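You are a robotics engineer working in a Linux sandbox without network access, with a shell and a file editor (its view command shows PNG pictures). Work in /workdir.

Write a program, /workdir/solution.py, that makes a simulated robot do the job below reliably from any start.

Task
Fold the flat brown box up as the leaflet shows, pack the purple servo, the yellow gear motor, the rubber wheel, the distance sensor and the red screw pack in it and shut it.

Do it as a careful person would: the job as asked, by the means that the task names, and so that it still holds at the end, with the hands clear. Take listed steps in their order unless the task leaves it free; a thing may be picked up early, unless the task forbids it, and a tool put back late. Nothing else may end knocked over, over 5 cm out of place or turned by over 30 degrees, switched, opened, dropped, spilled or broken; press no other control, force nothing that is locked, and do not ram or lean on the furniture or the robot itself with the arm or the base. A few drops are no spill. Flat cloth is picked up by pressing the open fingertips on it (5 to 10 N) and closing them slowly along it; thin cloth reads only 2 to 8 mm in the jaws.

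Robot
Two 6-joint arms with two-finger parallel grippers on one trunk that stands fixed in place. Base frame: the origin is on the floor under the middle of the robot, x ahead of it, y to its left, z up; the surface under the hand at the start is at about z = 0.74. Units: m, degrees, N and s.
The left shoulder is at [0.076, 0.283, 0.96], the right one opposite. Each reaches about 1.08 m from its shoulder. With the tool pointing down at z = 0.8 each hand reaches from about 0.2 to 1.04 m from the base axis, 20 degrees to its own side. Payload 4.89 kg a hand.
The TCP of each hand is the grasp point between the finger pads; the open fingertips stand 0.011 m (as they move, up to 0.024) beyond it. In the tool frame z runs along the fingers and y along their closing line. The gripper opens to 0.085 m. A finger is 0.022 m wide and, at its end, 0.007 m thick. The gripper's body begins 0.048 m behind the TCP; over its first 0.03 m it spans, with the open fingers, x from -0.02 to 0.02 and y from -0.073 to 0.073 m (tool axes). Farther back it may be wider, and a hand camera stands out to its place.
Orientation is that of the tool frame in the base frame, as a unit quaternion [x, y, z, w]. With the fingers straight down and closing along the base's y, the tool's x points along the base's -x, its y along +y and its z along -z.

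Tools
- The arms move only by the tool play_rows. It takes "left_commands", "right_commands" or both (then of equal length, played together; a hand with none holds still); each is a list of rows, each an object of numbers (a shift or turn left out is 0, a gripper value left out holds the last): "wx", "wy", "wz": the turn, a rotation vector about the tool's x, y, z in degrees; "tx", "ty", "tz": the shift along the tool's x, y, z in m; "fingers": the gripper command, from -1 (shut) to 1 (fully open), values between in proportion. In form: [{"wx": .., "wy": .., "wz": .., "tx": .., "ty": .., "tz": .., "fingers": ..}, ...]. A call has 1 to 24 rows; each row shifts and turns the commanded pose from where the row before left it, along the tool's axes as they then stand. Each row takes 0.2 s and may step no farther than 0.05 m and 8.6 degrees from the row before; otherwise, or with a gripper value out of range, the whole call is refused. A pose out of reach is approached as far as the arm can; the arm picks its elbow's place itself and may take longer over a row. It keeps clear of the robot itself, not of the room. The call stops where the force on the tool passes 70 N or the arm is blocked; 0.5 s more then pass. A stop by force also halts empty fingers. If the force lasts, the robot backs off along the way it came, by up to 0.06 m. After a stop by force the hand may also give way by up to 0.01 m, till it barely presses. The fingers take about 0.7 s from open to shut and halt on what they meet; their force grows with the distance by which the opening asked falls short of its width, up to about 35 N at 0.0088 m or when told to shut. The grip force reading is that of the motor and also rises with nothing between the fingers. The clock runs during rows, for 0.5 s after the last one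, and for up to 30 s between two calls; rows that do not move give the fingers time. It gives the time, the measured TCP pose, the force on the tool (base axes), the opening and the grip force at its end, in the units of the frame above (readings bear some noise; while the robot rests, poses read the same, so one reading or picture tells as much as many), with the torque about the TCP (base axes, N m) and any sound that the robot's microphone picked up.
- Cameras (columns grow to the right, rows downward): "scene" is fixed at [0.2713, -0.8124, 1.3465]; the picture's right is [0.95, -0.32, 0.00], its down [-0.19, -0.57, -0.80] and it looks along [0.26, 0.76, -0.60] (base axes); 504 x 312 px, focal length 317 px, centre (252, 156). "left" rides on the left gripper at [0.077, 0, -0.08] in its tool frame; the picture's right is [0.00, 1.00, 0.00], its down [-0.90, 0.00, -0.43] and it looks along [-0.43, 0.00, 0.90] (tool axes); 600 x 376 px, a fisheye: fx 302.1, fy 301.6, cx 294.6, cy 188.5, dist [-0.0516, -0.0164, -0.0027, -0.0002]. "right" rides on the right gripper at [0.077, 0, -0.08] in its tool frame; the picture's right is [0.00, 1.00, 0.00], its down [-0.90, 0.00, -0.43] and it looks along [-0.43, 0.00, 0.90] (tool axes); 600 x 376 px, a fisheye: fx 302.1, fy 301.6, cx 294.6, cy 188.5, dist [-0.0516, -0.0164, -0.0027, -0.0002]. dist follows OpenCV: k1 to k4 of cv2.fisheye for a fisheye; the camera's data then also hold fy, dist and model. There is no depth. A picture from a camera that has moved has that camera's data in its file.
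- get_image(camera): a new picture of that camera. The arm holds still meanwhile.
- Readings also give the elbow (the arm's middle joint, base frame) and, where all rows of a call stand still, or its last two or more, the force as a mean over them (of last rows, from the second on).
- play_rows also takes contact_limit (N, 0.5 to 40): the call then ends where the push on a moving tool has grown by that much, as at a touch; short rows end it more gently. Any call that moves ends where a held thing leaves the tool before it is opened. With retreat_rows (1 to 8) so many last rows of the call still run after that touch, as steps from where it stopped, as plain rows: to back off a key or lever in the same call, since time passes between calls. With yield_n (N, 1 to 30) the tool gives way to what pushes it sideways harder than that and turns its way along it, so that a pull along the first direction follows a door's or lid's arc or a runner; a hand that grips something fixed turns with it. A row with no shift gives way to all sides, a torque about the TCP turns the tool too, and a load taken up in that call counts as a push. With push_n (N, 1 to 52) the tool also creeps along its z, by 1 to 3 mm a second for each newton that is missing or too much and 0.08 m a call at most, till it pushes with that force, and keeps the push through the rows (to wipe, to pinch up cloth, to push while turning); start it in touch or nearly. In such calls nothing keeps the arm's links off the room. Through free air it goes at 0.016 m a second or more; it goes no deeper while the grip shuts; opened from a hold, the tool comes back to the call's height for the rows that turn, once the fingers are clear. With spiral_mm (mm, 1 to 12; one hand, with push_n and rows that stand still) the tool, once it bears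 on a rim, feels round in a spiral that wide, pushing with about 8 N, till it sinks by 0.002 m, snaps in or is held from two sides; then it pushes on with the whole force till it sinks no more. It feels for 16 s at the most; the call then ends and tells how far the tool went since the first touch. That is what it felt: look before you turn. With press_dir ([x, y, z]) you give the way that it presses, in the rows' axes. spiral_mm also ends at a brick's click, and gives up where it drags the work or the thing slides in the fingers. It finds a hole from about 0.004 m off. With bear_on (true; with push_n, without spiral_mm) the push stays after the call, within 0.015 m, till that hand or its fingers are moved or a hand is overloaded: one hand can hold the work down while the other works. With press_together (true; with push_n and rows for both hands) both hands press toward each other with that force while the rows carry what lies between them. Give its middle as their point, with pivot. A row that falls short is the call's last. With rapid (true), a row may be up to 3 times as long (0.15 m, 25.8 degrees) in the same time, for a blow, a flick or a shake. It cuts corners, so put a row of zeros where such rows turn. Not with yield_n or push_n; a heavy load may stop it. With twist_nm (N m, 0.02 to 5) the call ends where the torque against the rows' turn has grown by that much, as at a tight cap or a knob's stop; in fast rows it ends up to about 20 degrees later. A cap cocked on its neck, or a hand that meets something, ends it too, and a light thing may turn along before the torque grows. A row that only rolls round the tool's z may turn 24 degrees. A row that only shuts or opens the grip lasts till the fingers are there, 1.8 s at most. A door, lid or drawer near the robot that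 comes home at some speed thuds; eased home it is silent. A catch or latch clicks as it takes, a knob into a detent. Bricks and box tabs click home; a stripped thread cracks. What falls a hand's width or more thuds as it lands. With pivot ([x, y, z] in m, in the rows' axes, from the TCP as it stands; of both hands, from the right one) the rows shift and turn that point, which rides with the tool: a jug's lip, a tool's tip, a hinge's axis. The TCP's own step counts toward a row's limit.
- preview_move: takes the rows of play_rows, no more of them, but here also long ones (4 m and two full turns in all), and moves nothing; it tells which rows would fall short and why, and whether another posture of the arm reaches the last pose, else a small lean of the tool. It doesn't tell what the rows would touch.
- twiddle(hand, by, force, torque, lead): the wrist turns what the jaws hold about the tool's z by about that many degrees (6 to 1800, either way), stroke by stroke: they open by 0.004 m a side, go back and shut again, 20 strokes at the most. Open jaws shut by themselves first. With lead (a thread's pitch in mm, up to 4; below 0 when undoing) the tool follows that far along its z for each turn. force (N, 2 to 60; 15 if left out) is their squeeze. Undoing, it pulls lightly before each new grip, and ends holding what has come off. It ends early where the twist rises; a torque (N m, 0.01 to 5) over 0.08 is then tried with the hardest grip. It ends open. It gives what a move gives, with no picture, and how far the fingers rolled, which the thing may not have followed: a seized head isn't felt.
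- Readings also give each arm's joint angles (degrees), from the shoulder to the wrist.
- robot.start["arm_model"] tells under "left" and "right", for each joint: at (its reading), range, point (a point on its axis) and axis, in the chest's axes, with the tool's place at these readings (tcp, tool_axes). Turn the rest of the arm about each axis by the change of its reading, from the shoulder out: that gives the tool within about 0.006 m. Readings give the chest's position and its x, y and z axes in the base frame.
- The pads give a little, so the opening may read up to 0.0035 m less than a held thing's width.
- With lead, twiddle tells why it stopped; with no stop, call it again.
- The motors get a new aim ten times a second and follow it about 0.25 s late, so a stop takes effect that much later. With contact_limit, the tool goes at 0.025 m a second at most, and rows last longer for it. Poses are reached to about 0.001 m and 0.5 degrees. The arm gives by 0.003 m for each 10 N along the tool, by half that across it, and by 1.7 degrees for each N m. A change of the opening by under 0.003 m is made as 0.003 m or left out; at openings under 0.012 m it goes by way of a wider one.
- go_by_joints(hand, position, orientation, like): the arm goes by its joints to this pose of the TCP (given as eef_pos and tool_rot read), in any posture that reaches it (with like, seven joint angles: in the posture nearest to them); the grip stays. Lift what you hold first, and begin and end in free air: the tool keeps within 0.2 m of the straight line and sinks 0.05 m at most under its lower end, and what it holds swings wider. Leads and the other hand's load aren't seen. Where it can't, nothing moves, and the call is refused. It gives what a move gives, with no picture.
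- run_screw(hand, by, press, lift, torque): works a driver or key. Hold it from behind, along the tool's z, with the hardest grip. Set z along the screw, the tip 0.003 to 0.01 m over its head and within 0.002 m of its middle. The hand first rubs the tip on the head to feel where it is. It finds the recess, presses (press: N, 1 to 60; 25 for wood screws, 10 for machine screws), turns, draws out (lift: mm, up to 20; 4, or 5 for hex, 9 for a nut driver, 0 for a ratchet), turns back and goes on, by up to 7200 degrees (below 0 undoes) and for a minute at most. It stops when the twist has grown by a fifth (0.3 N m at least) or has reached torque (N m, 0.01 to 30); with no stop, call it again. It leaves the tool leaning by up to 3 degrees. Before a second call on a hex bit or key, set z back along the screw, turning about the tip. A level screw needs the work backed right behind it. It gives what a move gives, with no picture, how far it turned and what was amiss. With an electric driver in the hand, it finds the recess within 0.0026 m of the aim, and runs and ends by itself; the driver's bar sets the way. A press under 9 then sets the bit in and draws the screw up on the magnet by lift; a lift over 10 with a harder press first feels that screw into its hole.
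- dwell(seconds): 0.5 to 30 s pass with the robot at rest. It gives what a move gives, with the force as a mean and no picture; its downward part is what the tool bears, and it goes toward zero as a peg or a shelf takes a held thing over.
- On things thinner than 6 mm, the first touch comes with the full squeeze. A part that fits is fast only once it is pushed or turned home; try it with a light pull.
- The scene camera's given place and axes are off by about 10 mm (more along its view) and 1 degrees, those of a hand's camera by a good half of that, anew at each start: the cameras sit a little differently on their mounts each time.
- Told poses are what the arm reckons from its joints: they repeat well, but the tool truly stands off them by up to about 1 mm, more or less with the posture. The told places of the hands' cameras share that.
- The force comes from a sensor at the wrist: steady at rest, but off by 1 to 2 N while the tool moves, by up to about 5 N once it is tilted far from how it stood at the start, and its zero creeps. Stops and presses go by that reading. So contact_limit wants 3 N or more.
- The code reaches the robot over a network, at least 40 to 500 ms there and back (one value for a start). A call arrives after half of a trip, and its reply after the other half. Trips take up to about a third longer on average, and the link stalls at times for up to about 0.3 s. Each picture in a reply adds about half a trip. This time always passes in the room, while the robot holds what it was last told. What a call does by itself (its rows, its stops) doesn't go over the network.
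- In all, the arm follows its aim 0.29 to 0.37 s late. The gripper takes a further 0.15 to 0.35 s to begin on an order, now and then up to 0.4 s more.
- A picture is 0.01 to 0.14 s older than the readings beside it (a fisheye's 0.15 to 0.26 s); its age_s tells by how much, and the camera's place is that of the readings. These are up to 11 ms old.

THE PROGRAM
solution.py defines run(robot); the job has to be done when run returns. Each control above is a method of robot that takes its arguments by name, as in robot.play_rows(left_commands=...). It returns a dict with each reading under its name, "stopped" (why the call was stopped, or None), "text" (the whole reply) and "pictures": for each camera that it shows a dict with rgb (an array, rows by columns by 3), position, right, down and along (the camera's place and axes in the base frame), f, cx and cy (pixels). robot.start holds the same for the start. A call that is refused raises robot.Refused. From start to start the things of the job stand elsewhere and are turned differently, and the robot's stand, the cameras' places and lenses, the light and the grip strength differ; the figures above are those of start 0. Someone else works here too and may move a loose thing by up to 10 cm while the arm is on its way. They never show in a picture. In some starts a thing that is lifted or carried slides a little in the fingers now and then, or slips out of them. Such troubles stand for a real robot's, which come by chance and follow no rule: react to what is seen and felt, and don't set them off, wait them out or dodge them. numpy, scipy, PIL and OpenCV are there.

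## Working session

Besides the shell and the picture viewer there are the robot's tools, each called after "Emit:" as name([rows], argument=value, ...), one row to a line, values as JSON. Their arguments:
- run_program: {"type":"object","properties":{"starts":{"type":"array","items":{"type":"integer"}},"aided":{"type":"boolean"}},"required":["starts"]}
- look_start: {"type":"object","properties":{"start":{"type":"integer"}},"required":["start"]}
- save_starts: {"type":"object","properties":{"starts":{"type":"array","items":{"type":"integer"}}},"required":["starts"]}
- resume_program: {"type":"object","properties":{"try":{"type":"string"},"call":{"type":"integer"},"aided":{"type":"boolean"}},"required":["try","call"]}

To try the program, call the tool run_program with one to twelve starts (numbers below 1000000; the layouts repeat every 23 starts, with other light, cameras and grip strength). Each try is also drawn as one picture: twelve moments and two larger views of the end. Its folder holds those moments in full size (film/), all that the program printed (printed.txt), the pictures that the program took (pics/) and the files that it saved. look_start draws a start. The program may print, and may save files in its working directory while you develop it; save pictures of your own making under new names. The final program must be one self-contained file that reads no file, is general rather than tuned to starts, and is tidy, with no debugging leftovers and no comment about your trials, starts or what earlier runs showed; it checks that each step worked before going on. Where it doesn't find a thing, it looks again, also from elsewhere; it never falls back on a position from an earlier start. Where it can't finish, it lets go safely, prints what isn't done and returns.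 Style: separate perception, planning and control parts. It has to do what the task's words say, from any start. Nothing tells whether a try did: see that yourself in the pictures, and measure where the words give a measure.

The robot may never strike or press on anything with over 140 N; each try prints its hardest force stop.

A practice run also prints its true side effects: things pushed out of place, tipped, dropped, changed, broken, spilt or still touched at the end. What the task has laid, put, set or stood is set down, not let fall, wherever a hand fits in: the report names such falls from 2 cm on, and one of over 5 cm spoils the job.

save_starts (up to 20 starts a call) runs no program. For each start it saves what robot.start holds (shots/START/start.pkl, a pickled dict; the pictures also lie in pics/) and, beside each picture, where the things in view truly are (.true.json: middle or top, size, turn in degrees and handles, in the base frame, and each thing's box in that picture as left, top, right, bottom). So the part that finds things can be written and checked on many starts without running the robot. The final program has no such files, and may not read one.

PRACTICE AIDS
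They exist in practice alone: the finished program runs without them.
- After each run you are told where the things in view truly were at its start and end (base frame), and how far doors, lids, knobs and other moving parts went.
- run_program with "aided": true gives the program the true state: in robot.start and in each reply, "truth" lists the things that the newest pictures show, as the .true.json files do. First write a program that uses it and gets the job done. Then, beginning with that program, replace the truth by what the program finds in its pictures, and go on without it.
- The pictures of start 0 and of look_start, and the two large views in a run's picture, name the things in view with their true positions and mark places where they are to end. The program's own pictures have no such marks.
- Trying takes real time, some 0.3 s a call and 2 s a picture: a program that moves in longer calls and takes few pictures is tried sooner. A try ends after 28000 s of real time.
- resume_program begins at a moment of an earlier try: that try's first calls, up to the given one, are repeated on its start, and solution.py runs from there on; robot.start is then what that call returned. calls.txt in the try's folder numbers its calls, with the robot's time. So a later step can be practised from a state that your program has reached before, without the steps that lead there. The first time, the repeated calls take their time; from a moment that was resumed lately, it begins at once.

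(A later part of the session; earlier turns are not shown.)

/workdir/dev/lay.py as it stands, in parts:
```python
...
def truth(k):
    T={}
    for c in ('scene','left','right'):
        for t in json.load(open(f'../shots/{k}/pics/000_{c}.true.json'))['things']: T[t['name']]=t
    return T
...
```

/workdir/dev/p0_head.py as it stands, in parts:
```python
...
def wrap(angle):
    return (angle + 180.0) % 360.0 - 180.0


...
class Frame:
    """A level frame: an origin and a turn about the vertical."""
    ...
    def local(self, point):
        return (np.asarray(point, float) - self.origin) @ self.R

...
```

```bash
cd /workdir/dev; cat ctl.py; cat body0.py; cat model0.py; cat exp.py; cat lid0.py; cat mk.sh
```

```text
class Hands:
    """Moves the hands by rows and keeps track of what they were told."""

    def __init__(self, robot):
        self.robot = robot
        self.reading = robot.start
        self.aim = {hand: self.pose(hand) for hand in HANDS}
        self.opening = {hand: self.gap(hand) for hand in HANDS}

    def pose(self, hand):
        R = Rotation.from_quat(self.reading[hand + "_tool_rot"]).as_matrix()
        return Pose(np.array(self.reading[hand + "_eef_pos"]) * 1000 + TIP * R[:, 2], R)

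    def force(self, hand):
        return np.array(self.reading[hand + "_force"])

    def gap(self, hand):
        return self.reading[hand + "_finger_gap"] * 1000

    def play(self, hand, rows, **options):
        for first in range(0, len(rows), 24):
            self.reading = self.robot.play_rows(**{hand + "_commands": rows[first:first + 24]}, **options)
            if self.reading["stopped"]:
                return False
        return True

    def follow(self, hand, poses, step=40.0, rest=0, gaps=None, **options):
        """Passes through the poses; tells whether it got to the last without a stop."""
        rows, last = [], self.aim[hand]
        for k, pose in enumerate(poses):
            leg = rows_between(last, pose, step)
            if gaps is not None and gaps[k] != self.opening[hand]:
                for row, gap in zip(leg, np.linspace(self.opening[hand], gaps[k], len(leg) + 1)[1:]):
                    row["fingers"] = float(2 * gap / MAX_GAP - 1)
                self.opening[hand] = gaps[k]
            rows += leg
            last = pose
        done = self.play(hand, rows + [{}] * rest, **options)
        self.aim[hand] = last if done else self.pose(hand)
        return done

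    def shift(self, hand, by, **options):
        return self.follow(hand, [Pose(self.aim[hand].p + by, self.aim[hand].R)], **options)

    def set_gap(self, hand, gap):
        self.play(hand, [{"fingers": float(np.clip(2 * gap / MAX_GAP - 1, -1, 1))}])
        self.opening[hand] = gap

    def bear_down(self, hand, force):
        """Presses straight down and keeps that push while the other hand works."""
        down = [float(v) for v in self.pose(hand).R.T @ -Z]
        self.play(hand, [{}] * 10, push_n=force, press_dir=down, bear_on=True)
        self.aim[hand] = self.pose(hand)


def rows_between(start, end, step):
    a, b = (pose.p - TIP * pose.R[:, 2] for pose in (start, end))
    twist = Rotation.from_matrix(start.R.T @ end.R).as_rotvec()
    count = max(1, math.ceil(np.linalg.norm(b - a) / step - 1e-6),
                math.ceil(math.degrees(np.linalg.norm(twist)) / 8.0))
    rows, R = [], start.R
    for _ in range(count):
        values = [*(R.T @ (b - a) / count / 1000), *np.degrees(twist / count)]
        rows.append({key: float(v) for key, v in zip(("tx", "ty", "tz", "wx", "wy", "wz"), values)})
        R = R @ Rotation.from_rotvec(twist / count).as_matrix()
    return rows

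def spheres(arm, p, R, gap=0.0):
    joints, c, spare = arm.solve(p, R)
    n, E, K, C, w = c['inward'], c['elbow'], c['knee'], c['centre'], c['w']
    B = np.broadcast_to(arm.base, E.shape); K0 = K - arm.offset * n + 7 * n
    out = []
    def rod(name, a, b, r, k):
        for s in np.linspace(0, 1, k): out.append((name, a + s * (b - a), r))
    rod('base', B - 100 * Z, B + 20 * Z, 60, 3)
    rod('shoulder', B + 38 * n, B + 158 * n, 60, 3)
    rod('upper', B + 138 * n + 0.12 * (E - B), B + 138 * n + 0.9 * (E - B), 50, 8)
    rod('elbow', E + 27 * n, E + 147 * n, 55, 3)
    rod('fore', E + 7 * n + 0.1 * (K0 - E - 7 * n), K0 - 0.08 * (K0 - E - 7 * n), 38, 9)
    rod('w1', K0 - 25 * n, K0 + 90 * n, 40, 4)
    rod('w2', K - 10 * w, K + 70 * w, 40, 3)
    al = R[..., 2]
    rod('w3', C - 20 * al, C + 115 * al, 40, 5)
    for name, x, y, h, r in [('body', 0, 0, 103, 36), ('house', -33, 0, 130, 24), ('cam', 50, 0, 125, 18), ('cam', 80, 16, 120, 19), ('cam', 80, -16, 120, 19)] + \
            [(nm, 0, sg * (y + k * gap / 2), h + k * shortening(gap), r) for sg in (1, -1) for nm, y, h, r, k in (('link', 45, 92, 20, 0.2), ('link', 28, 70, 19, 0.6), ('knuckle', 13, 50, 14, 1), ('finger', 1, 32, 12, 1), ('finger', 1, 12, 12, 1))]:
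        out.append((name, p + x * R[..., 0] + y * R[..., 1] - h * al, r))
    return [o[0] for o in out], np.stack([o[1] for o in out], -2), np.array([o[2] for o in out], float), joints, spare
ARM_MODEL = {'left': {'at': [-6.53, -1.35, 0.0, 104.91, 103.58, 89.99, -6.55], 'range': [[-170.0, 170.0], [-95.0, 112.0], [0.0, 0.0], [2.0, 164.0], [-66.0, 273.0], [-170.0, 170.0], [-175.0, 175.0]], 'point': [[0.06, 0.42, 0.0], [0.0757, 0.2829, 0.0], [0.0757, 0.2829, 0.0], [0.0509, 0.4119, 0.4249], [0.4295, 0.4553, 0.333], [0.4439, 0.3291, 0.333], [0.5433, 0.3404, 0.233]], 'axis': [[0.0, 0.0, -1.0], [-0.1138, 0.9935, 0.0], [0.0, 0.0, 0.0], [-0.1138, 0.9935, 0.0], [0.1138, -0.9935, 0.0], [0.9935, 0.1138, 0.0004], [-0.0004, 0.0002, 1.0]], 'slides': [False, False, False, False, False, False, False], 'tcp': [0.5434, 0.3404, 0.091], 'tool_axes': [[-1.0, 0.0004, -0.0004], [0.0004, 1.0, -0.0002], [0.0004, -0.0002, -1.0]]}, 'right': {'at': [1.82, 24.19, 0.0, 82.29, 106.49, 90.0, 1.82], 'range': [[-170.0, 170.0], [-95.0, 112.0], [0.0, 0.0], [2.0, 164.0], [-66.0, 273.0], [-170.0, 170.0], [-175.0, 175.0]], 'point': [[0.06, -0.42, 0.0], [0.0556, -0.2821, 0.0], [0.0556, -0.2821, 0.0], [0.2339, -0.4075, 0.3877], [0.6096, -0.3955, 0.2764], [0.6055, -0.2686, 0.2764], [0.7055, -0.2654, 0.1764]], 'axis': [[0.0, 0.0, 1.0], [-0.0317, 0.9995, 0.0], [0.0, 0.0, 0.0], [-0.0317, 0.9995, 0.0], [0.0317, -0.9995, 0.0], [-0.9995, -0.0317, -0.0001], [0.0001, 0.0001, -1.0]], 'slides': [False, False, False, False, False, False, False], 'tcp': [0.7055, -0.2654, 0.0344], 'tool_axes': [[-1.0, 0.0, -0.0001], [0.0, 1.0, 0.0001], [0.0001, 0.0001, -1.0]]}}

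np.set_printoptions(suppress=True, linewidth=200, precision=1)
def f1(v): return ','.join(f'{u:.1f}' for u in v)
class Lab:
    def __init__(s, robot, org=(423, -108), th=-7.93):
        s.robot = robot; s.H = Hands(robot); s.F = Frame([*org, 740], th)
        s.A = {h: Arm(ARM_MODEL[h], np.array([0, 0, 960.]), 1 if h == 'left' else -1) for h in HANDS}
        s.ang = {}
    def tip(s, h): return s.F.local(s.H.pose(h).p)
    def aim(s, h): return s.F.local(s.H.aim[h].p)
    def R(s, h): return s.F.R.T @ s.H.aim[h].R
    def force(s, h): return s.H.force(h) @ s.F.R
    def show(s, h, tag=''):
        x = [l[:60] for l in s.H.reading['text'].split('\n') if not l.startswith(('t:', 'left', 'right', 'chest', 'stops so'))]
        print(f"{tag} {h[0]} {f1(s.tip(h))} F {f1(s.force(h))}", *x)
    def path(s, h, pts, R=None, tag=None, **kw):
        R = s.R(h) if R is None else R
        ok = s.H.follow(h, [s.F.pose(p, R) for p in pts], **kw)
        if tag is not None or not ok and 'contact_limit' not in kw: s.show(h, tag or '')
        return ok
    def go(s, h, p, R=None, top=130):
        """up, over, down"""
        R = s.R(h) if R is None else R
        a = s.H.aim[h]; e = s.F.pose(p, R)
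        z = max(top + 740, e.p[2])
        a1 = Pose(np.r_[a.p[:2], max(z, a.p[2])], a.R); e1 = Pose(np.r_[e.p[:2], z], e.R)
        n = max(2, int(abs(s.A[h].solve(*a1)[0][5] - s.A[h].solve(*e1)[0][5]) / 15))
        if not s.H.follow(h, [a1] + s.A[h].between(a1, e1, n) + [e], rest=1): s.show(h, "GO STOPPED")
        if np.linalg.norm(s.H.pose(h).p - e.p) > 5: s.show(h, 'GO OFF ' + f1(p)); print(s.H.reading['text'][-300:]); raise Trouble
    def hold(s, h, p, R, n=35, top=130):
        s.free(h); s.go(h, [p[0], p[1], 14], R, top); s.H.bear_down(h, n); s.show(h, 'hold')
    def free(s, h):
        if s.force(h)[2] > 10: s.H.shift(h, Z * 25, rest=1); s.H.aim[h] = s.H.pose(h)
    def pic(s, cam='scene', tag='', only=None):
        r = s.robot.get_image(camera=cam)
        if 'truth' in r:
            a = {''.join(w[0] for w in t['name'][15:].split()): t['now'] for t in r['truth'] if 'now' in t and t['name'].startswith('flat')}
            s.ang.update(a); s.truth = r['truth']
            print('  ', tag, ' '.join(f'{k}={v:.0f}' for k, v in a.items() if abs(v) > 0.6 and (only is None or k in only)), *[(t['centre'][:2], t['yaw'], t['tilt']) for t in r['truth'] if t['name'] == 'flat brown box' and (t['yaw'] != 172 or t['tilt'])])
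        return r
    def fold(s, h, hinge, out, L, R, final, pre=6.5, first=50, tries=4, lever=41, n=13, step=2.5):
        """hinge: point on hinge line (a,b); out: azimuth of panel direction"""
        o = heading(out); c = np.array([*hinge, 11 * abs(R[2, 0]) + 6.35 * abs(R[2, 1])]); 
        def edge(t, pre, dz): return c + o * (10.5 + (L - pre) * cos(t) + 1.5 * sin(t)) + Z * (dz + (L - pre * 0.9) * sin(t))
        if s.aim(h)[2] > 10: s.go(h, c + o * (L + 17) + Z * 6, R)
        for k in range(tries):
            s.path(h, [c + o * (L + 15) + Z * 0.5], step=8)
            s.path(h, [c + o * (L + 10) + Z * 0.3, edge(0, pre, -2.5)], step=2.5, rest=1)
            s.path(h, [edge(t, pre if t < 25 else pre - (t - 25) * 0.12, -2.5) for t in np.linspace(0, first, n)[1:]], step=step, rest=2, tag='lift')
            if np.linalg.norm(s.force(h)) > 2.0: break
            s.path(h, [c + o * (L + 22) + Z * s.aim(h)[2], c + o * (L + 20) + Z * 6])
        else: return False
        z0 = s.aim(h)[2]
        pts = [c + o * (10.8 + (L - 3) * cos(t) + 1.5 * sin(t)) + Z * (z0 + (lever + 1.5 - z0) * (t - first) / (90 - first)) for t in np.linspace(first, 90, 6)[1:-1]]
        face = lambda t: c + o * (11 + lever * cos(t) + 1.5 * sin(t)) + Z * (1.5 + lever * sin(t) - 1.5 * cos(t))
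        pts += [face(t) for t in np.linspace(90, final, 8)]
        s.path(h, pts, step=5, rest=2, tag='over')
        s.pic(h, 'max')
        s.path(h, [face(t) + Z * 2 for t in np.linspace(final, 90, 5)] + [face(90) + o * 22], step=8)
        s.pic(h, 'free')
        return True
    def ear(s, h, sa, sb, R, final=160, rho=42, z=20, top=130):
        c = np.array([sa * 90, sb * 83.3, z])
        at = lambda e: c + rho * np.array([-sa * sin(e - 21.6), sb * cos(e - 21.6), 0])
        s.go(h, at(-35), R, top)
        s.path(h, [at(e) for e in np.linspace(-35, final, 16)[1:]], step=9, rest=2, tag='ear')
        s.pic(h, 'max')
        s.path(h, [at(e) for e in np.linspace(final, 55, 8)[1:]], step=14)
        s.pic(h, 'free')
    def refit(s, cam='scene'):
        r = s.robot.get_image(camera=cam)
        M = {'left side': (86.5, 0), 'right side': (-86.5, 0), 'front wall': (0, 86.5), 'back wall': (0, -86.5)}
        P, Q = [], []
        for t in r['truth']:
            if t['name'] == 'flat brown box': P.append((0, 0)); Q.append(t['centre'][:2]); yaw = t['yaw']
            if t['name'][15:] in M: P.append(M[t['name'][15:]]); Q.append(t['pivot'][:2])
        P = np.array(P, float); Q = np.array(Q) * 1000
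        f = lambda x: np.r_[(P @ turn(Z, x[2])[:2, :2].T + x[:2] - Q).ravel(), wrap(x[2] + 180 - yaw)]
        x = least_squares(f, [*Q[0], yaw - 180]).x
        s.F = Frame([x[0], x[1], 740], wrap(x[2])); print('frame', f1(x), len(P))
    def grip(s, h, g): s.H.set_gap(h, g)
    def lift(s, h, hinge, out, L, R, pre=6.5, first=50, n=6, tries=4, need=2.0, sag=0.9):
        o = heading(out); c = np.array([*hinge, 0.])
        def edge(t, pre, dz): return c + o * (10.5 + (L - pre) * cos(t) + 1.5 * sin(t)) + Z * (dz + (L - pre * sag) * sin(t))
        s.go(h, c + o * (L + 17) + Z * 6, R)
        for k in range(tries):
            s.path(h, [c + o * (L + 15) + Z * 0.5], step=8)
            s.path(h, [c + o * (L + 10) + Z * 0.3, edge(0, pre, -2.5)], step=2.5, rest=1)
            s.path(h, [edge(t, pre if t < 25 else pre - (t - 25) * 0.12, -2.5) for t in np.linspace(0, first, n)[1:]], step=30, rest=2, tag='lift')
            if np.linalg.norm(s.force(h)) > need: return True
            s.path(h, [c + o * (L + 22) + Z * s.aim(h)[2], c + o * (L + 20) + Z * 6])
        return False
    def strad(s, h, states, cam=180, a=0, tag=None, first=False, **kw):
        P = []
        for b, z, g, lam in states:
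            u = np.array([0, -cos(lam), sin(lam)]); f = np.array([0, -sin(lam), -cos(lam)])
            P.append((np.array([a, b, z]) + u * g / 2 + f * shortening(g), attitude(cam, lam, 90)))
        if first: return s.go(h, *P[0], top=170)
        s.H.follow(h, [s.F.pose(*p) for p in P], gaps=[q[2] for q in states], **kw)
        s.show(h, f'{tag} gap {s.H.gap(h):.1f} {s.H.reading[h + "_grasp_force"]:.0f}N')
    def prev(s, legs, full=False):
        """legs: list of (hand, p, R) in box frame"""
        import time
        last = dict(s.H.aim); rows = {h: [] for h in HANDS}
        for h, p, R in legs:
            e = s.F.pose(p, R); a = last[h]
            d = a.R.T @ ((e.p - TIP * e.R[:, 2]) - (a.p - TIP * a.R[:, 2])) / 1000
            w = Rotation.from_matrix(a.R.T @ e.R).as_rotvec(degrees=True)
            rows[h].append({k: float(v) for k, v in zip(("tx", "ty", "tz", "wx", "wy", "wz"), [*d, *w])}); rows[other(h)].append({}); last[h] = e
        t = time.time()
        r = s.robot.preview_move(left_commands=rows['left'], right_commands=rows['right'])
        print(f'{time.time() - t:.1f}s', {k: v for k, v in r.items() if k != 'text'} if full else '', r['text'])
        return r
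    def flift(s, h, hinge, out, L, R, N, dz=-1.5, first=50, n=5, still=8):
        o = heading(out); c = np.array([*hinge, 11 * abs(R[2, 0]) + 6.35 * abs(R[2, 1])])
        edge = lambda t: c + o * (11 + L * cos(t) + 1.5 * sin(t)) + Z * (dz + (L - 3) * sin(t))
        s.go(h, c + o * (L + 17) + Z * 6, R, top=40 if s.aim(h)[2] < 45 and np.linalg.norm(s.aim(h) - c) < L + 60 else 130)
        s.path(h, [c + o * (L + 16) + Z * 2.5], step=4); s.path(h, [c + o * (L + 16) + Z * dz], step=1.1)
        H = s.H; Rw = H.aim[h].R; rows = [{}] * still; last = edge(0)
        for t in np.linspace(0, first, n + 1)[1:]:
            d = Rw.T @ s.F.R @ (edge(t) - last) / 1000; last = edge(t)
            rows.append(dict(tx=float(d[0]), ty=float(d[1]), tz=float(d[2])))
        H.play(h, rows, push_n=N, press_dir=[float(v) for v in Rw.T @ s.F.R @ -o])
        H.aim[h] = H.pose(h)
        p = s.tip(h) - c
        print(f'N={N} out {p @ o:.1f} (exp {(edge(first) - c) @ o:.1f}) z {p[2]:.1f} F {f1(s.force(h))}', H.reading['stopped'] or '')
        return np.linalg.norm(s.force(h)) > 2.5
    def fold2(s, h, hinge, out, L, R, final, lever=41, N=17, only=None):
        o = heading(out); c = np.array([*hinge, 11 * abs(R[2, 0]) + 6.35 * abs(R[2, 1])]); first = 50
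        for k in range(3):
            if s.flift(h, hinge, out, L, R, N): break
            s.path(h, [s.aim(h) + o * 45], step=15, rest=1); s.H.aim[h] = s.H.pose(h)
        else: raise Trouble
        a = s.H.aim[h]; s.H.aim[h] = Pose(a.p - s.H.force(h) * 0.35, a.R)
        z0 = s.aim(h)[2] - c[2]
        pts = [c + o * (10.8 + (L - 3) * cos(t) + 1.5 * sin(t)) + Z * (z0 + (lever + 1.5 - z0) * (t - first) / (90 - first)) for t in np.linspace(first, 90, 6)[1:-1]]
        face = lambda t: c + o * (11 + lever * cos(t) + 1.5 * sin(t)) + Z * (1.5 + lever * sin(t) - 1.5 * cos(t))
        pts += [face(t) for t in np.linspace(90, final, 8)]
        s.path(h, pts, step=7, rest=2, tag='over')
        s.pic(h, 'max', only)
        s.path(h, [face(t) + Z * 2 for t in np.linspace(final, 90, 5)] + [face(90) + o * 22 + Z * 20], step=12, rest=1)
        s.H.aim[h] = s.H.pose(h); s.pic(h, 'free', only)
CAM = 180
def lidpose(be, s_, r, lam, pre=0):
    A = be + s_
    E = np.array([0, -86.5 - 53.2 * cos(be) - r * cos(A) - (1.5 - pre) * sin(A), 1.5 + 53.2 * sin(be) + r * sin(A) - (1.5 - pre) * cos(A)])
    n = np.array([0, sin(A), cos(A)]); f = np.array([0, cos(lam), sin(lam)]); up = np.array([0, -sin(lam), cos(lam)])
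    c = max((6.35 * f, 13 * f + 6.5 * up, -6.35 * f), key=lambda v: v @ n)
    return E - c, attitude(CAM, lam, 270)
cd /workdir/dev; cat p0_head.py kin.py ctl.py model0.py exp.py $1 > ../solution.py; python3 -m py_compile ../solution.py
```

```bash
cd /workdir/dev; for f in e9 e10 e11 e19 e20 e22; do echo "=== $f"; cat $f.py; done
```

```text
=== e9
def run(robot):
    s = Lab(robot); h = 'left'
    for k in HANDS: s.H.set_gap(k, 0)
    s.hold('right', (-45, -25), attitude(270, 22, 235), 45)
    s.fold(h, (86.5, -10), 0, 53.5, attitude(0), 163, n=6, step=20)
    s.go(h, [60, 160, 130], attitude(90))
    s.hold('right', (30, -30), attitude(270, 22, 290), 45)
    s.fold(h, (-86.5, -10), 180, 53.5, attitude(180), 163, n=6, step=20)
    s.go(h, [-60, 160, 130], attitude(90))
    s.hold('right', (0, -45), attitude(270, 22, 270), 45)
    s.refit()
    s.ear(h, -1, 1, attitude(90, 10, 90), final=140, z=14)
    s.ear(h, 1, 1, attitude(90, 10, 90), final=140, z=14)
    s.pic()
=== e10
def run(robot):
    s = Lab(robot); h = 'left'
    s.path(h, [s.aim(h) * [1, 1, 0] + Z * 130]); s.refit()
    R = attitude(90); L = 109.5
    s.lift(h, (0, 86.5), 90, L, R, pre=4.5, first=45, need=1.5)
    s.pic(h)
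    s.path(h, [[0, 165, 60], [0, 140, 50], [0, 120, 44], [0, 99.5, 40]], step=8, rest=2, tag='up'); s.pic(h); s.pic('right')
    s.path(h, [[0, 170, 40], [0, 200, 60], [0, 200, 130]], step=20); s.pic(h)
=== e11
def run(robot):
    s = Lab(robot); h = 'left'
    s.refit(); K = ('fw', 'wt', 'iw', 'ls', 'rs', 'lfe', 'rfe')
    s.go(h, [0, 205, 6], attitude(90)); s.path(h, [[0, 160, 6]], step=10)
    s.fold(h, (0, 86.5), 90, 55, attitude(90), 92, pre=3, n=6, step=20)
    s.path(h, [[0, 170, 42], [0, 190, 130]], step=20); s.pic(h, 'open', K)
    s.grip(h, 85)
    s.strad(h, [(165, 28, 85, 35)], first=True)
    for st in ([(125, 30, 85, 35), (105, 38, 85, 35), (88.5, 40, 85, 35)], [(88.5, 40, g, 35) for g in (78, 71, 64, 57, 50)], [(88.5, 38, 47, 25)], [(88.5, 34, 44, 15)],
               [(88.5, 26, 40, 5)], [(88.5, 18, g, 0) for g in (35, 30, 25, 20)], [(88.5, 16, 14, 0)]):
        s.strad(h, st, step=6, rest=2, tag='s'); s.pic('right', '', K)
    s.grip(h, 0); s.show(h, f'shut {s.H.gap(h):.1f}'); s.pic('right', '', K)
    s.grip(h, 30); s.path(h, [s.aim(h) + Z * 110]); s.pic(h, 'end')
=== e19
CAM = 180
def lidpose(be, s_, r, lam, pre=0):
    A = be + s_
    E = np.array([0, -86.5 - 53.2 * cos(be) - r * cos(A) - (1.5 - pre) * sin(A), 1.5 + 53.2 * sin(be) + r * sin(A) - (1.5 - pre) * cos(A)])
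    n = np.array([0, sin(A), cos(A)]); f = np.array([0, cos(lam), sin(lam)]); up = np.array([0, -sin(lam), cos(lam)])
    c = max((6.35 * f, 13 * f + 6.5 * up, -6.35 * f), key=lambda v: v @ n)
    return E - c, attitude(CAM, lam, 270)
def run(robot):
    s = Lab(robot); K = ('bw', 'l', 'lf', 'llw', 'rlw')
    s.refit(); s.grip('left', 0)
    s.free('right'); s.go('right', [0, -200, 130])
    s.hold('left', (0, 25), attitude(90, 20, 90), 35)
    h = 'right'
    s.ear(h, -1, -1, attitude(270, 10, 270), final=160, z=14)
    s.ear(h, 1, -1, attitude(270, 10, 270), final=160, z=14)
    s.go(h, [0, -400, 130], attitude(270))
    s.hold('left', (-10, -190), attitude(90, 25, 90), 45); s.refit()
    s.fold2(h, (82.5, -225), 0, 43.5, attitude(180), 172, lever=33, only=K); s.refit()
    s.fold2(h, (0, -302.7), 270, 45.3, attitude(270), 102, lever=34, only=K)
    s.path(h, [[0, -365, 120]])
    s.free('left'); s.go('left', [-100, -100, 150], attitude(0))
    s.hold('right', (25, -255), attitude(270, 20, 300), 45); s.refit()
    s.fold2('left', (-82.5, -225), 180, 43.5, attitude(0, 20, 90), 174, lever=33, only=K)
    s.hold('left', (0, 20), attitude(90, 20, 90), 30)
    s.free(h); s.go(h, [0, -370, 17], attitude(CAM, 42, 270), top=120); s.refit()
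    def go(*st, cam='scene', step=10):
        s.H.follow(h, [s.F.pose(*lidpose(*q)) for q in st], step=step, rest=2); s.show(h, str(st[-1])); s.pic(cam, '', K)
    arc = lambda t: [0, -139.7 - 181 * cos(t) - 5, 181 * sin(t) - 3]
    s.path(h, [arc(t) for t in np.linspace(6.5, 70, 8)], step=15, rest=2, tag='arc'); s.pic('scene', '', K)
    s.path(h, [arc(t) for t in np.linspace(70, 45, 3)] + [[0, -370, 110], [0, -370, 12]], step=30, rest=2, tag='out'); s.pic('scene', '', K)
    for pts in ([[0, -280, 12], [0, -240, 12]], [[0, -195, 12]], [[0, -158, 7]]):
        s.path(h, pts, step=10, rest=2, tag='in'); s.pic('scene', '', K)
    go((12, 60, 8, 42, 1), (25, 50, 6, 42, 2), (40, 40, 3, 42, 1), (55, 30, 0, 40), (70, 0, -3, 35), (92, 0, -5, 30), step=8)
    s.H.follow(h, [s.F.pose(*lidpose(*q)) for q in ((60, 0, -3, 35), (30, 10, 0, 40))], step=15); s.path(h, [[0, -200, 40]], step=20); s.pic('scene', 'free', K)
=== e20
CAM = 180
def lidpose(be, s_, r, lam, pre=0):
    A = be + s_
    E = np.array([0, -86.5 - 53.2 * cos(be) - r * cos(A) - (1.5 - pre) * sin(A), 1.5 + 53.2 * sin(be) + r * sin(A) - (1.5 - pre) * cos(A)])
    n = np.array([0, sin(A), cos(A)]); f = np.array([0, cos(lam), sin(lam)]); up = np.array([0, -sin(lam), cos(lam)])
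    c = max((6.35 * f, 13 * f + 6.5 * up, -6.35 * f), key=lambda v: v @ n)
    return E - c, attitude(CAM, lam, 270)
def run(robot):
    s = Lab(robot, (432, -111.1), -8.0); K = ('bw', 'l', 'lf', 'llw', 'rlw'); h = 'right'
    def go(*st, cam='scene', step=10):
        s.H.follow(h, [s.F.pose(*lidpose(*q)) for q in st], step=step, rest=2); s.show(h, str(st[-1])); s.pic(cam, '', K)
    s.path(h, [[0, -350, 25], [0, -292, 25]], attitude(CAM, 50, 270), step=15, rest=1, tag='in'); s.pic('scene', '', K)
    arc = lambda t: [0, -139.7 - 154 * cos(t), 154 * sin(t)]
    s.path(h, [arc(t) for t in np.linspace(12, 45, 5)], step=15, rest=1, tag='arc'); s.pic('scene', '', K)
    go((8, 50, 145, 50), (8, 63, 140, 50))
    go((8, 63, 60, 50))
    go((10, 62, 20, 50), (14, 58, 8, 48, 1))
    go((25, 50, 6, 44, 2), (40, 40, 3, 42, 1), (55, 30, 0, 40), (70, 0, -3, 35), (92, 0, -5, 30), step=8)
    s.H.follow(h, [s.F.pose(*lidpose(*q)) for q in ((60, 0, -3, 35), (30, 10, 0, 40))], step=15); s.path(h, [[0, -200, 40]], step=20); s.pic('scene', 'free', K)
    s.free('left'); s.go('left', [0, 120, 50], attitude(90, 45, 90), top=110); s.refit()
    s.path('left', [[0, 97, 36]], step=8, rest=1, tag='stop')
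    go((33, 25, 3, 42), (55, 20, 0, 40), (70, 20, 3, 35), (91, 25, 8, 30)); s.show('left')
    go((91, 35, 18, 20), (91, 50, 24, 10), step=5); s.show('left')
    go((90, 62, 30, 10), (89, 66, 60, 10)); s.show('left')
    s.path('left', [[0, 140, 40], [0, 150, 84]], step=15); s.path('left', [[0, 135, 84]], attitude(90, 8, 90), rest=1); s.pic('scene', 'B off', K); s.show(h)
    G = np.array([0, 61, 123.6])
    T = lambda f: G + 45 * np.array([0, -cos(155 + f), sin(155 + f)]) + [0, 10, -20]
    s.path('left', [T(f) for f in (51, 63, 75, 87, 98)], step=5, rest=2, tag='tuck'); s.pic('scene', 'tuck', K); s.show(h)
    go((89, 72, 60, 10), (89, 79, 60, 10), step=3); s.show('left')
    s.path('left', [[0, 110, 70], [0, 170, 120]], step=15, rest=1); s.pic('scene', 'B off', K)
    go((89, 86, 60, 10), (89, 91, 60, 10), step=3)
    s.path(h, [s.aim(h) + Z * 15], step=3, rest=2, tag='off'); s.pic('scene', '', K)
    s.path(h, [s.aim(h) + Z * 100], step=20, rest=2, tag='off'); s.pic('scene', '', K)
    robot.dwell(seconds=20); s.pic('scene', '', K)
=== e22
CAM = 180
def lidpose(be, s_, r, lam, pre=0):
    A = be + s_
    E = np.array([0, -86.5 - 53.2 * cos(be) - r * cos(A) - (1.5 - pre) * sin(A), 1.5 + 53.2 * sin(be) + r * sin(A) - (1.5 - pre) * cos(A)])
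    n = np.array([0, sin(A), cos(A)]); f = np.array([0, cos(lam), sin(lam)]); up = np.array([0, -sin(lam), cos(lam)])
    c = max((6.35 * f, 13 * f + 6.5 * up, -6.35 * f), key=lambda v: v @ n)
    return E - c, attitude(CAM, lam, 270)
def roll(lam, hc, K=(0, -89.9, 54.7)):
    n = np.array([0, cos(lam), sin(lam)]); up = np.array([0, -sin(lam), cos(lam)])
    return np.array(K) - 13 * n - hc * up, attitude(CAM, lam, 270)
def run(robot):
    s = Lab(robot, (433.3, -111.0), -7.7); K = ('bw', 'l', 'lf', 'llw', 'rlw'); h = 'right'
    def mv(*ps, cam='scene', step=10, tag='A'):
        s.H.follow(h, [s.F.pose(*q) for q in ps], step=step, rest=2, contact_limit=25); s.show(h, tag); s.show('left'); s.pic(cam, '', K)
        if s.H.reading['stopped']: raise Trouble
    L = lidpose
    mv(L(33, 0, -13, 50), L(45, 0, -13, 42), L(60, 0, -13, 35), L(75, 0, -13, 25), L(88, 0, -13, 10))
    mv(roll(0, 20), roll(-10, 20), roll(-20, 20), roll(-30, 20))
    mv(roll(-34, 10), roll(-36, 0))
    mv(L(80, 75, 25, -25), L(80, 75, 45, -5), L(80, 75, 65, 10))
    s.path('left', [[0, 140, 40], [0, 150, 84]], step=15); s.path('left', [[0, 135, 84]], attitude(90, 8, 90), rest=1); s.pic('scene', 'B off', K); s.show(h)
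    G = np.array([0, 52, 123.])
    T = lambda f: G + 45 * np.array([0, -cos(155 + f), sin(155 + f)]) + [0, 10, -22]
    s.path('left', [T(f) for f in (51, 63, 75, 87)], step=5, rest=2, tag='tuck'); s.pic('scene', 'tuck', K); s.show(h)
    mv(L(81, 81, 65, 10), L(83, 86, 65, 10), step=3)
    s.path('left', [[0, 110, 70], [0, 170, 120]], step=15, rest=1); s.pic('scene', 'B off', K)
    mv(L(85, 90, 65, 10), L(86, 95, 65, 10), step=3)
    s.path(h, [s.aim(h) + Z * 15], step=3, rest=2, tag='off'); s.pic('scene', '', K)
    s.path(h, [s.aim(h) + [0, -100, 100]], step=20, rest=2, tag='off'); s.pic('scene', '', K)
    robot.dwell(seconds=20); s.pic('scene', '', K)
```

```bash
cd /workdir/dev; cat lay.py vis0.py mont.py last.sh; cat ../shots/0/pics/*scene.true.json | head -c 3500; ls ../shots/0 ../shots/0/pics
```

```text
exec(open('p0_head.py').read())
import json, pickle
from vis0 import load, project
def truth(k):
    T={}
    for c in ('scene','left','right'):
        for t in json.load(open(f'../shots/{k}/pics/000_{c}.true.json'))['things']: T[t['name']]=t
    return T
OUT=np.array([(79,196),(83,146),(86.5,86.5),(89.5,86.5),(89.5,142),(139,142),(140,-142),(89.5,-142),(86,-147),(126,-198),(126,-282),(82,-300),(66,-348)])
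OUT=np.r_[OUT,OUT[::-1]*[-1,1]]
if __name__=='__main__':
    tiles=[]
    for k in range(23):
        T=truth(k); res=3.6
        x=np.arange(1200,50,-res); y=np.arange(560,-760,-res); Yg,Xg=np.meshgrid(y,x)
        c=load(f'../shots/{k}/pics/000_scene.png'); uv=project(c,np.stack([Xg,Yg,Xg*0+740],-1)/1000).astype(np.float32)
        im=cv2.remap(c['rgb'],uv[...,0],uv[...,1],cv2.INTER_LINEAR)
        for h in ('left','right'):
            c=load(f'../shots/{k}/pics/000_{h}.png'); uv=project(c,np.stack([Xg,Yg,Xg*0+740],-1)/1000).astype(np.float32)
            m=(uv[...,0]>0)&(uv[...,0]<599)&(uv[...,1]>0)&(uv[...,1]<250)
            im[m]=cv2.remap(c['rgb'],uv[...,0],uv[...,1],cv2.INTER_LINEAR)[m]
        im=im[...,::-1].copy()
        px=lambda P:np.stack([(560-P[...,1])/res,(1200-P[...,0])/res],-1).round().astype(np.int32)
        for n,t in T.items():
            if 'size' not in t or 'centre' not in t: continue
            F=Frame(np.array(t['centre'])*1000,t['yaw']); w,d=np.array(t['size'][:2])*500
            P=np.array([(w,d),(-w,d),(-w,-d),(w,-d)]) if n!='flat brown box' else -OUT
            cv2.polylines(im,[px(F.point(np.c_[P,0*P[:,0]]))],True,(0,0,255) if n=='box leaflet' else (255,0,0),1)
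        cv2.putText(im,str(k),(5,20),0,0.7,(0,255,255),2); tiles.append(im)
    tiles.append(tiles[0]*0)
    for j in range(2): cv2.imwrite(f'/tmp/l{j}.png',np.vstack([np.hstack(tiles[j*12+r*4:j*12+r*4+4]) for r in range(3)]))
import numpy as np, cv2, json, math
def load(path):
    c=json.load(open(path.replace('.png','.json')))
    c={k:(np.array(v) if isinstance(v,list) else v) for k,v in c.items()}
    c['rgb']=cv2.imread(path)[:,:,::-1].copy(); return c
def project(c,P):
    d=np.asarray(P,float)-c['position']
    x=d@c['right'];y=d@c['down'];z=d@c['along']
    if 'dist' in c:
        r=np.hypot(x,y)+1e-12; th=np.arctan2(r,z); k=c['dist']; t2=th*th
        td=th*(1+t2*(k[0]+t2*(k[1]+t2*(k[2]+t2*k[3]))))
        td=np.where(th>1.3,10,td)
        return np.stack([c['f']*td*x/r+c['cx'],c['fy']*td*y/r+c['cy']],-1)
    z=np.maximum(z,1e-3)
    return np.stack([c['f']*x/z+c['cx'],c['f']*y/z+c['cy']],-1)
def rectify(c,org,th,ar,br,z,res):
    # image: columns = b, rows = a
    a=np.arange(ar[0],ar[1],res);b=np.arange(br[0],br[1],res)
    B,A=np.meshgrid(b,a);t=math.radians(th)
    P=np.stack([org[0]+A*math.cos(t)-B*math.sin(t),org[1]+A*math.sin(t)+B*math.cos(t),np.full_like(A,z)],-1)
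    uv=project(c,P).astype(np.float32)
    return cv2.remap(c['rgb'],uv[...,0],uv[...,1],cv2.INTER_CUBIC)
import sys
from PIL import Image, ImageDraw
def mont(files, out, cols=3, scale=1.0, rot=False):
    ims=[Image.open(f).convert('RGB') for f in files]
    if rot: ims=[i.rotate(180) for i in ims]
    ims=[i.resize((int(i.width*scale),int(i.height*scale)),Image.LANCZOS) for i in ims]
    w=max(i.width for i in ims);h=max(i.height for i in ims)
    W=Image.new('RGB',(w*min(cols,len(ims)),h*((len(ims)+cols-1)//cols)))
    for k,i in enumerate(ims):
        W.paste(i,((k%cols)*w,(k//cols)*h)); ImageDraw.Draw(W).text(((k%cols)*w+3,(k//cols)*h+3),files[k].split('/')[-1],fill=(255,255,0))
    W.save(out)
if __name__=='__main__':
    mont(sys.argv[4:], '/tmp/m.png', int(sys.argv[1]), float(sys.argv[2]), sys.argv[3]=='r')
# usage: last.sh N cols scale [pattern]
cd $(ls -d /workdir/runs/* | tail -1)/pics; python3 /workdir/dev/mont.py $2 $3 n $(ls *$4*.png | tail -$1); pwd; tail -1 ../calls.txt
{"time_s": 0.0, "things": [{"name": "flat brown box", "centre": [0.423, -0.108, 0.741], "size": [0.173, 0.173, 0.003], "yaw": 172.0, "tilt": 0, "foot_top_z": [0.74, 0.743], "box": [194, 151, 259, 194]}, {"name": "purple servo", "centre": [0.495, 0.162, 0.75], "size": [0.054, 0.042, 0.02], "yaw": 114.0, "tilt": 0, "foot_top_z": [0.74, 0.76], "box": [218, 114, 233, 126]}, {"name": "flat brown box inside", "top": [0.423, -0.11, 0.743], "size": [0.146, 0.136], "yaw": 172.0}, {"name": "yellow gear motor", "centre": [0.727, 0.214, 0.749], "size": [0.065, 0.036, 0.019], "yaw": 131.0, "tilt": 0, "foot_top_z": [0.74, 0.759], "box": [270, 101, 286, 110]}, {"name": "rubber wheel", "centre": [0.597, 0.21, 0.749], "size": [0.041, 0.041, 0.018], "yaw": 67.0, "tilt": 0, "foot_top_z": [0.74, 0.758], "box":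 [242, 106, 253, 115]}, {"name": "distance sensor", "centre": [0.707, 0.032, 0.749], "size": [0.046, 0.022, 0.018], "yaw": -121.0, "tilt": 0, "foot_top_z": [0.74, 0.758], "box": [288, 124, 296, 135]}, {"name": "red screw pack", "centre": [0.629, -0.004, 0.749], "size": [0.052, 0.034, 0.018], "yaw": 67.0, "tilt": 0, "foot_top_z": [0.74, 0.758], "box": [270, 132, 281, 145]}, {"name": "box leaflet", "centre": [0.817, -0.257, 0.873], "size": [0.42, 0.193, 0.265], "yaw": -87.0, "tilt": 0, "foot_top_z": [0.74, 1.005], "box": [304, 72, 485, 239]}, {"name": "flat brown box left back ear", "centre": [0.519, -0.235, 0.741], "handles": [[0.506, -0.256, 0.741]], "moves": "turns", "axis": [-0.99, 0.14, 0.0], "pivot": [0.524, -0.206, 0.741], "now": 0.0, "shut_open": [90.0, 0.0], "box": [260, 184, 279, 201]}, {"name": "flat brown box left side", "centre": [0.535, -0.124, 0.741], "moves": "turns", "axis": [-0.14, -0.99, 0.0], "pivot": [0.509, -0.12, 0.741], "now": -0.0, "shut_open": [90.0, 0.0], "box": [248, 150, 277, 186]}, {"name": "flat brown box left lid wing", "centre": [0.494, -0.345, 0.741], "handles": [[0.508, -0.36, 0.741]], "moves": "turns", "axis": [-0.14, -0.99, 0.0], "pivot": [0.474, -0.339, 0.741], "now": 0.0, "shut_open": [90.0, 0.0], "box": [262, 202, 292, 249]}, {"name": "flat brown box left front ear", "centre": [0.551, -0.013, 0.741], "handles": [[0.543, 0.011, 0.741]], "moves": "turns", "axis": [0.99, -0.14, 0.0], "pivot": [0.547, -0.042, 0.741], "now": -0.0, "shut_open": [90.0, 0.0], "box": [246, 140, 263, 151]}, {"name": "flat brown box back wall", "centre": [0.407, -0.221, 0.741], "moves": "turns", "axis": [-0.99, 0.14, 0.0], "pivot": [0.411, -0.194, 0.741], "now": -0.0, "shut_open": [90.0, 0.0], "box": [196, 187, 263, 209]}, {"name": "flat brown box lid", "centre":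 [0.392, -0.327, 0.741], "moves": "turns", "axis": [-0.99, 0.14, 0.0], "pivot": [0.404, -0.247, 0.741], "now": 0.0, "shut_open": [90.0, 0.0], "box": [199, 200, 276, 263]}, {"name": "flat brown box inner wall", "centre": [0.447, 0.063, 0.741], "handles": [[0.45, 0.081, 0.741]], "moves": "turns", "axis": [0.99, -0.14, 0.0], "pivot": [0.443, 0.037, 0.741], "now": -0.0, "shut_open": [90.0, 0.0], "box": [194, 132, 244, 145]}, {"name": "flat brown box lid flap", "centre": [0.378, -0.43, 0.741], "handles": [[0.376, -0.445, 0.741]], "moves": "turns", "axis": [-0.99, 0.14, 0.0], "pivot": [0.381, -0.408, 0.741], "now": 0.0, "shut_open": [90.0, 0.0], "box": [205, 251, 274, 280]}]}../shots/0:
pics
start.pkl

../shots/0/pics:
000_left.json
000_left.png
000_left.true.json
000_right.json
000_right.png
000_right.true.json
000_scene.json
000_scene.png
000_scene.true.json
```

View /workdir/start0/pics/000_scene.png

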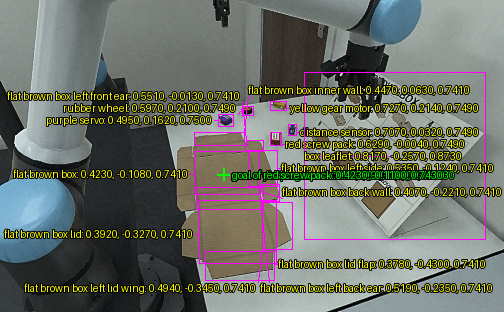

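```bash
cd /workdir/dev; python3 lay.py; python3 - <<'E'
exec(open('lay.py').read().split("if __name__")[0])
for k in range(23):
    T=truth(k); b=T['flat brown box']; F=Frame(np.array(b['centre'])*1000,wrap(b['yaw']-180))
    s=f"{k:2d} ({b['centre'][0]*1000:.0f},{b['centre'][1]*1000:.0f},{wrap(b['yaw']-180):.0f})"
    for n in ('purple servo','yellow gear motor','rubber wheel','distance sensor','red screw pack','box leaflet'):
        if n in T:
            p=F.local(np.array(T[n]['centre'])*1000); s+=f" {n.split()[-1][:3]}({p[0]:.0f},{p[1]:.0f},{wrap(T[n]['yaw']-F.angle):.0f})"
    print(s)
E
```

```text
 0 (423,-108,-8) ser(34,277,122) mot(256,361,139) whe(128,339,75) sen(262,178,-113) pac(190,132,75) lea(411,-93,-79)
 1 (432,-228,4) ser(-96,248,-16) mot(-12,261,-101) whe(138,258,131) sen(232,162,-33) pac(212,10,178) lea(331,-266,-88)
 2 (632,-138,57) ser(163,176,86) mot(-33,268,-2) whe(48,255,-165) sen(278,37,4) pac(274,186,-177)
 3 (437,-190,-20) ser(-222,206,-121) mot(-36,358,27) whe(-153,265,-105) sen(179,229,-24) pac(77,312,-147) lea(397,-71,-74)
 4 (739,-155,-12) ser(-184,215,-32) mot(210,188,24) whe(-82,242,-57) sen(187,79,-10) pac(-14,274,-48)
 5 (460,-107,-5) ser(-29,260,123) mot(207,231,121) whe(187,59,123) sen(87,261,-101) pac(293,168,123) lea(385,-169,-90)
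 6 (364,-32,-5) ser(-62,240,124) mot(28,257,4) whe(238,219,-108) sen(163,213,-10) pac(250,17,-99) lea(453,-115,-86)
 7 (494,-218,-9) ser(-197,305,162) mot(-108,278,-76) whe(32,328,146) sen(115,348,131) pac(151,237,-157) lea(361,-140,-72)
 8 (440,-162,-23) ser(-178,202,155) mot(140,331,-147) whe(-64,249,14) sen(-15,325,-45) pac(159,251,44) lea(327,-73,-75)
 9 (449,-127,6) ser(-82,347,-60) mot(175,186,148) whe(-115,213,159) sen(30,262,-165) pac(223,89,-7) lea(255,-249,-92)
10 (322,-77,-1) ser(-53,260,112) mot(106,232,167) whe(211,199,-11) sen(200,269,57) pac(287,181,83) lea(379,-136,-73)
11 (400,-160,2) ser(-73,281,-65) mot(82,258,172) whe(206,114,-153) sen(72,333,-22) pac(230,289,40) lea(301,-216,-78)
12 (438,-157,-15) ser(-21,306,-6) mot(230,190,62) whe(99,253,33) sen(88,362,-10) pac(190,268,-151) lea(416,-50,-71)
13 (470,-79,-5) ser(-19,269,69) mot(-154,176,-143) whe(62,257,-97) sen(205,165,-18) pac(157,232,-172) lea(292,-217,-85)
14 (484,-104,9) ser(-68,262,-130) mot(3,265,-91) whe(201,125,8) sen(234,-39,-54) pac(119,243,94) lea(268,-311,-96)
15 (400,-164,1) ser(-138,279,-68) mot(252,266,77) whe(58,314,-133) sen(182,308,-41) pac(242,115,105) lea(321,-201,-78)
16 (444,-41,-14) ser(-89,280,-119) mot(185,102,26) whe(202,177,60) sen(290,184,148) pac(153,298,46) lea(414,-137,-82)
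17 (369,-162,-13) ser(-170,279,31) mot(-158,194,165) whe(258,297,70) sen(195,137,-41) pac(55,347,-98) lea(353,-120,-63)
18 (651,-154,77) ser(100,256,52) mot(223,200,130) whe(40,280,137) sen(281,82,159) pac(344,162,67)
19 (395,-163,-14) ser(21,324,33) mot(-104,304,-6) whe(175,337,-100) sen(87,357,156) pac(45,252,-157) lea(279,-119,-81)
20 (414,-138,-15) ser(-148,219,130) mot(140,324,9) whe(181,235,93) sen(27,260,11) pac(-52,258,-149) lea(369,-64,-65)
21 (482,-203,7) ser(-14,298,-173) mot(213,189,-52) whe(178,413,176) sen(79,261,-108) pac(140,334,140) lea(273,-137,-108)
22 (443,-217,21) ser(-61,254,-159) mot(86,256,158) whe(321,189,64) sen(216,-45,-98) pac(285,22,47)
```

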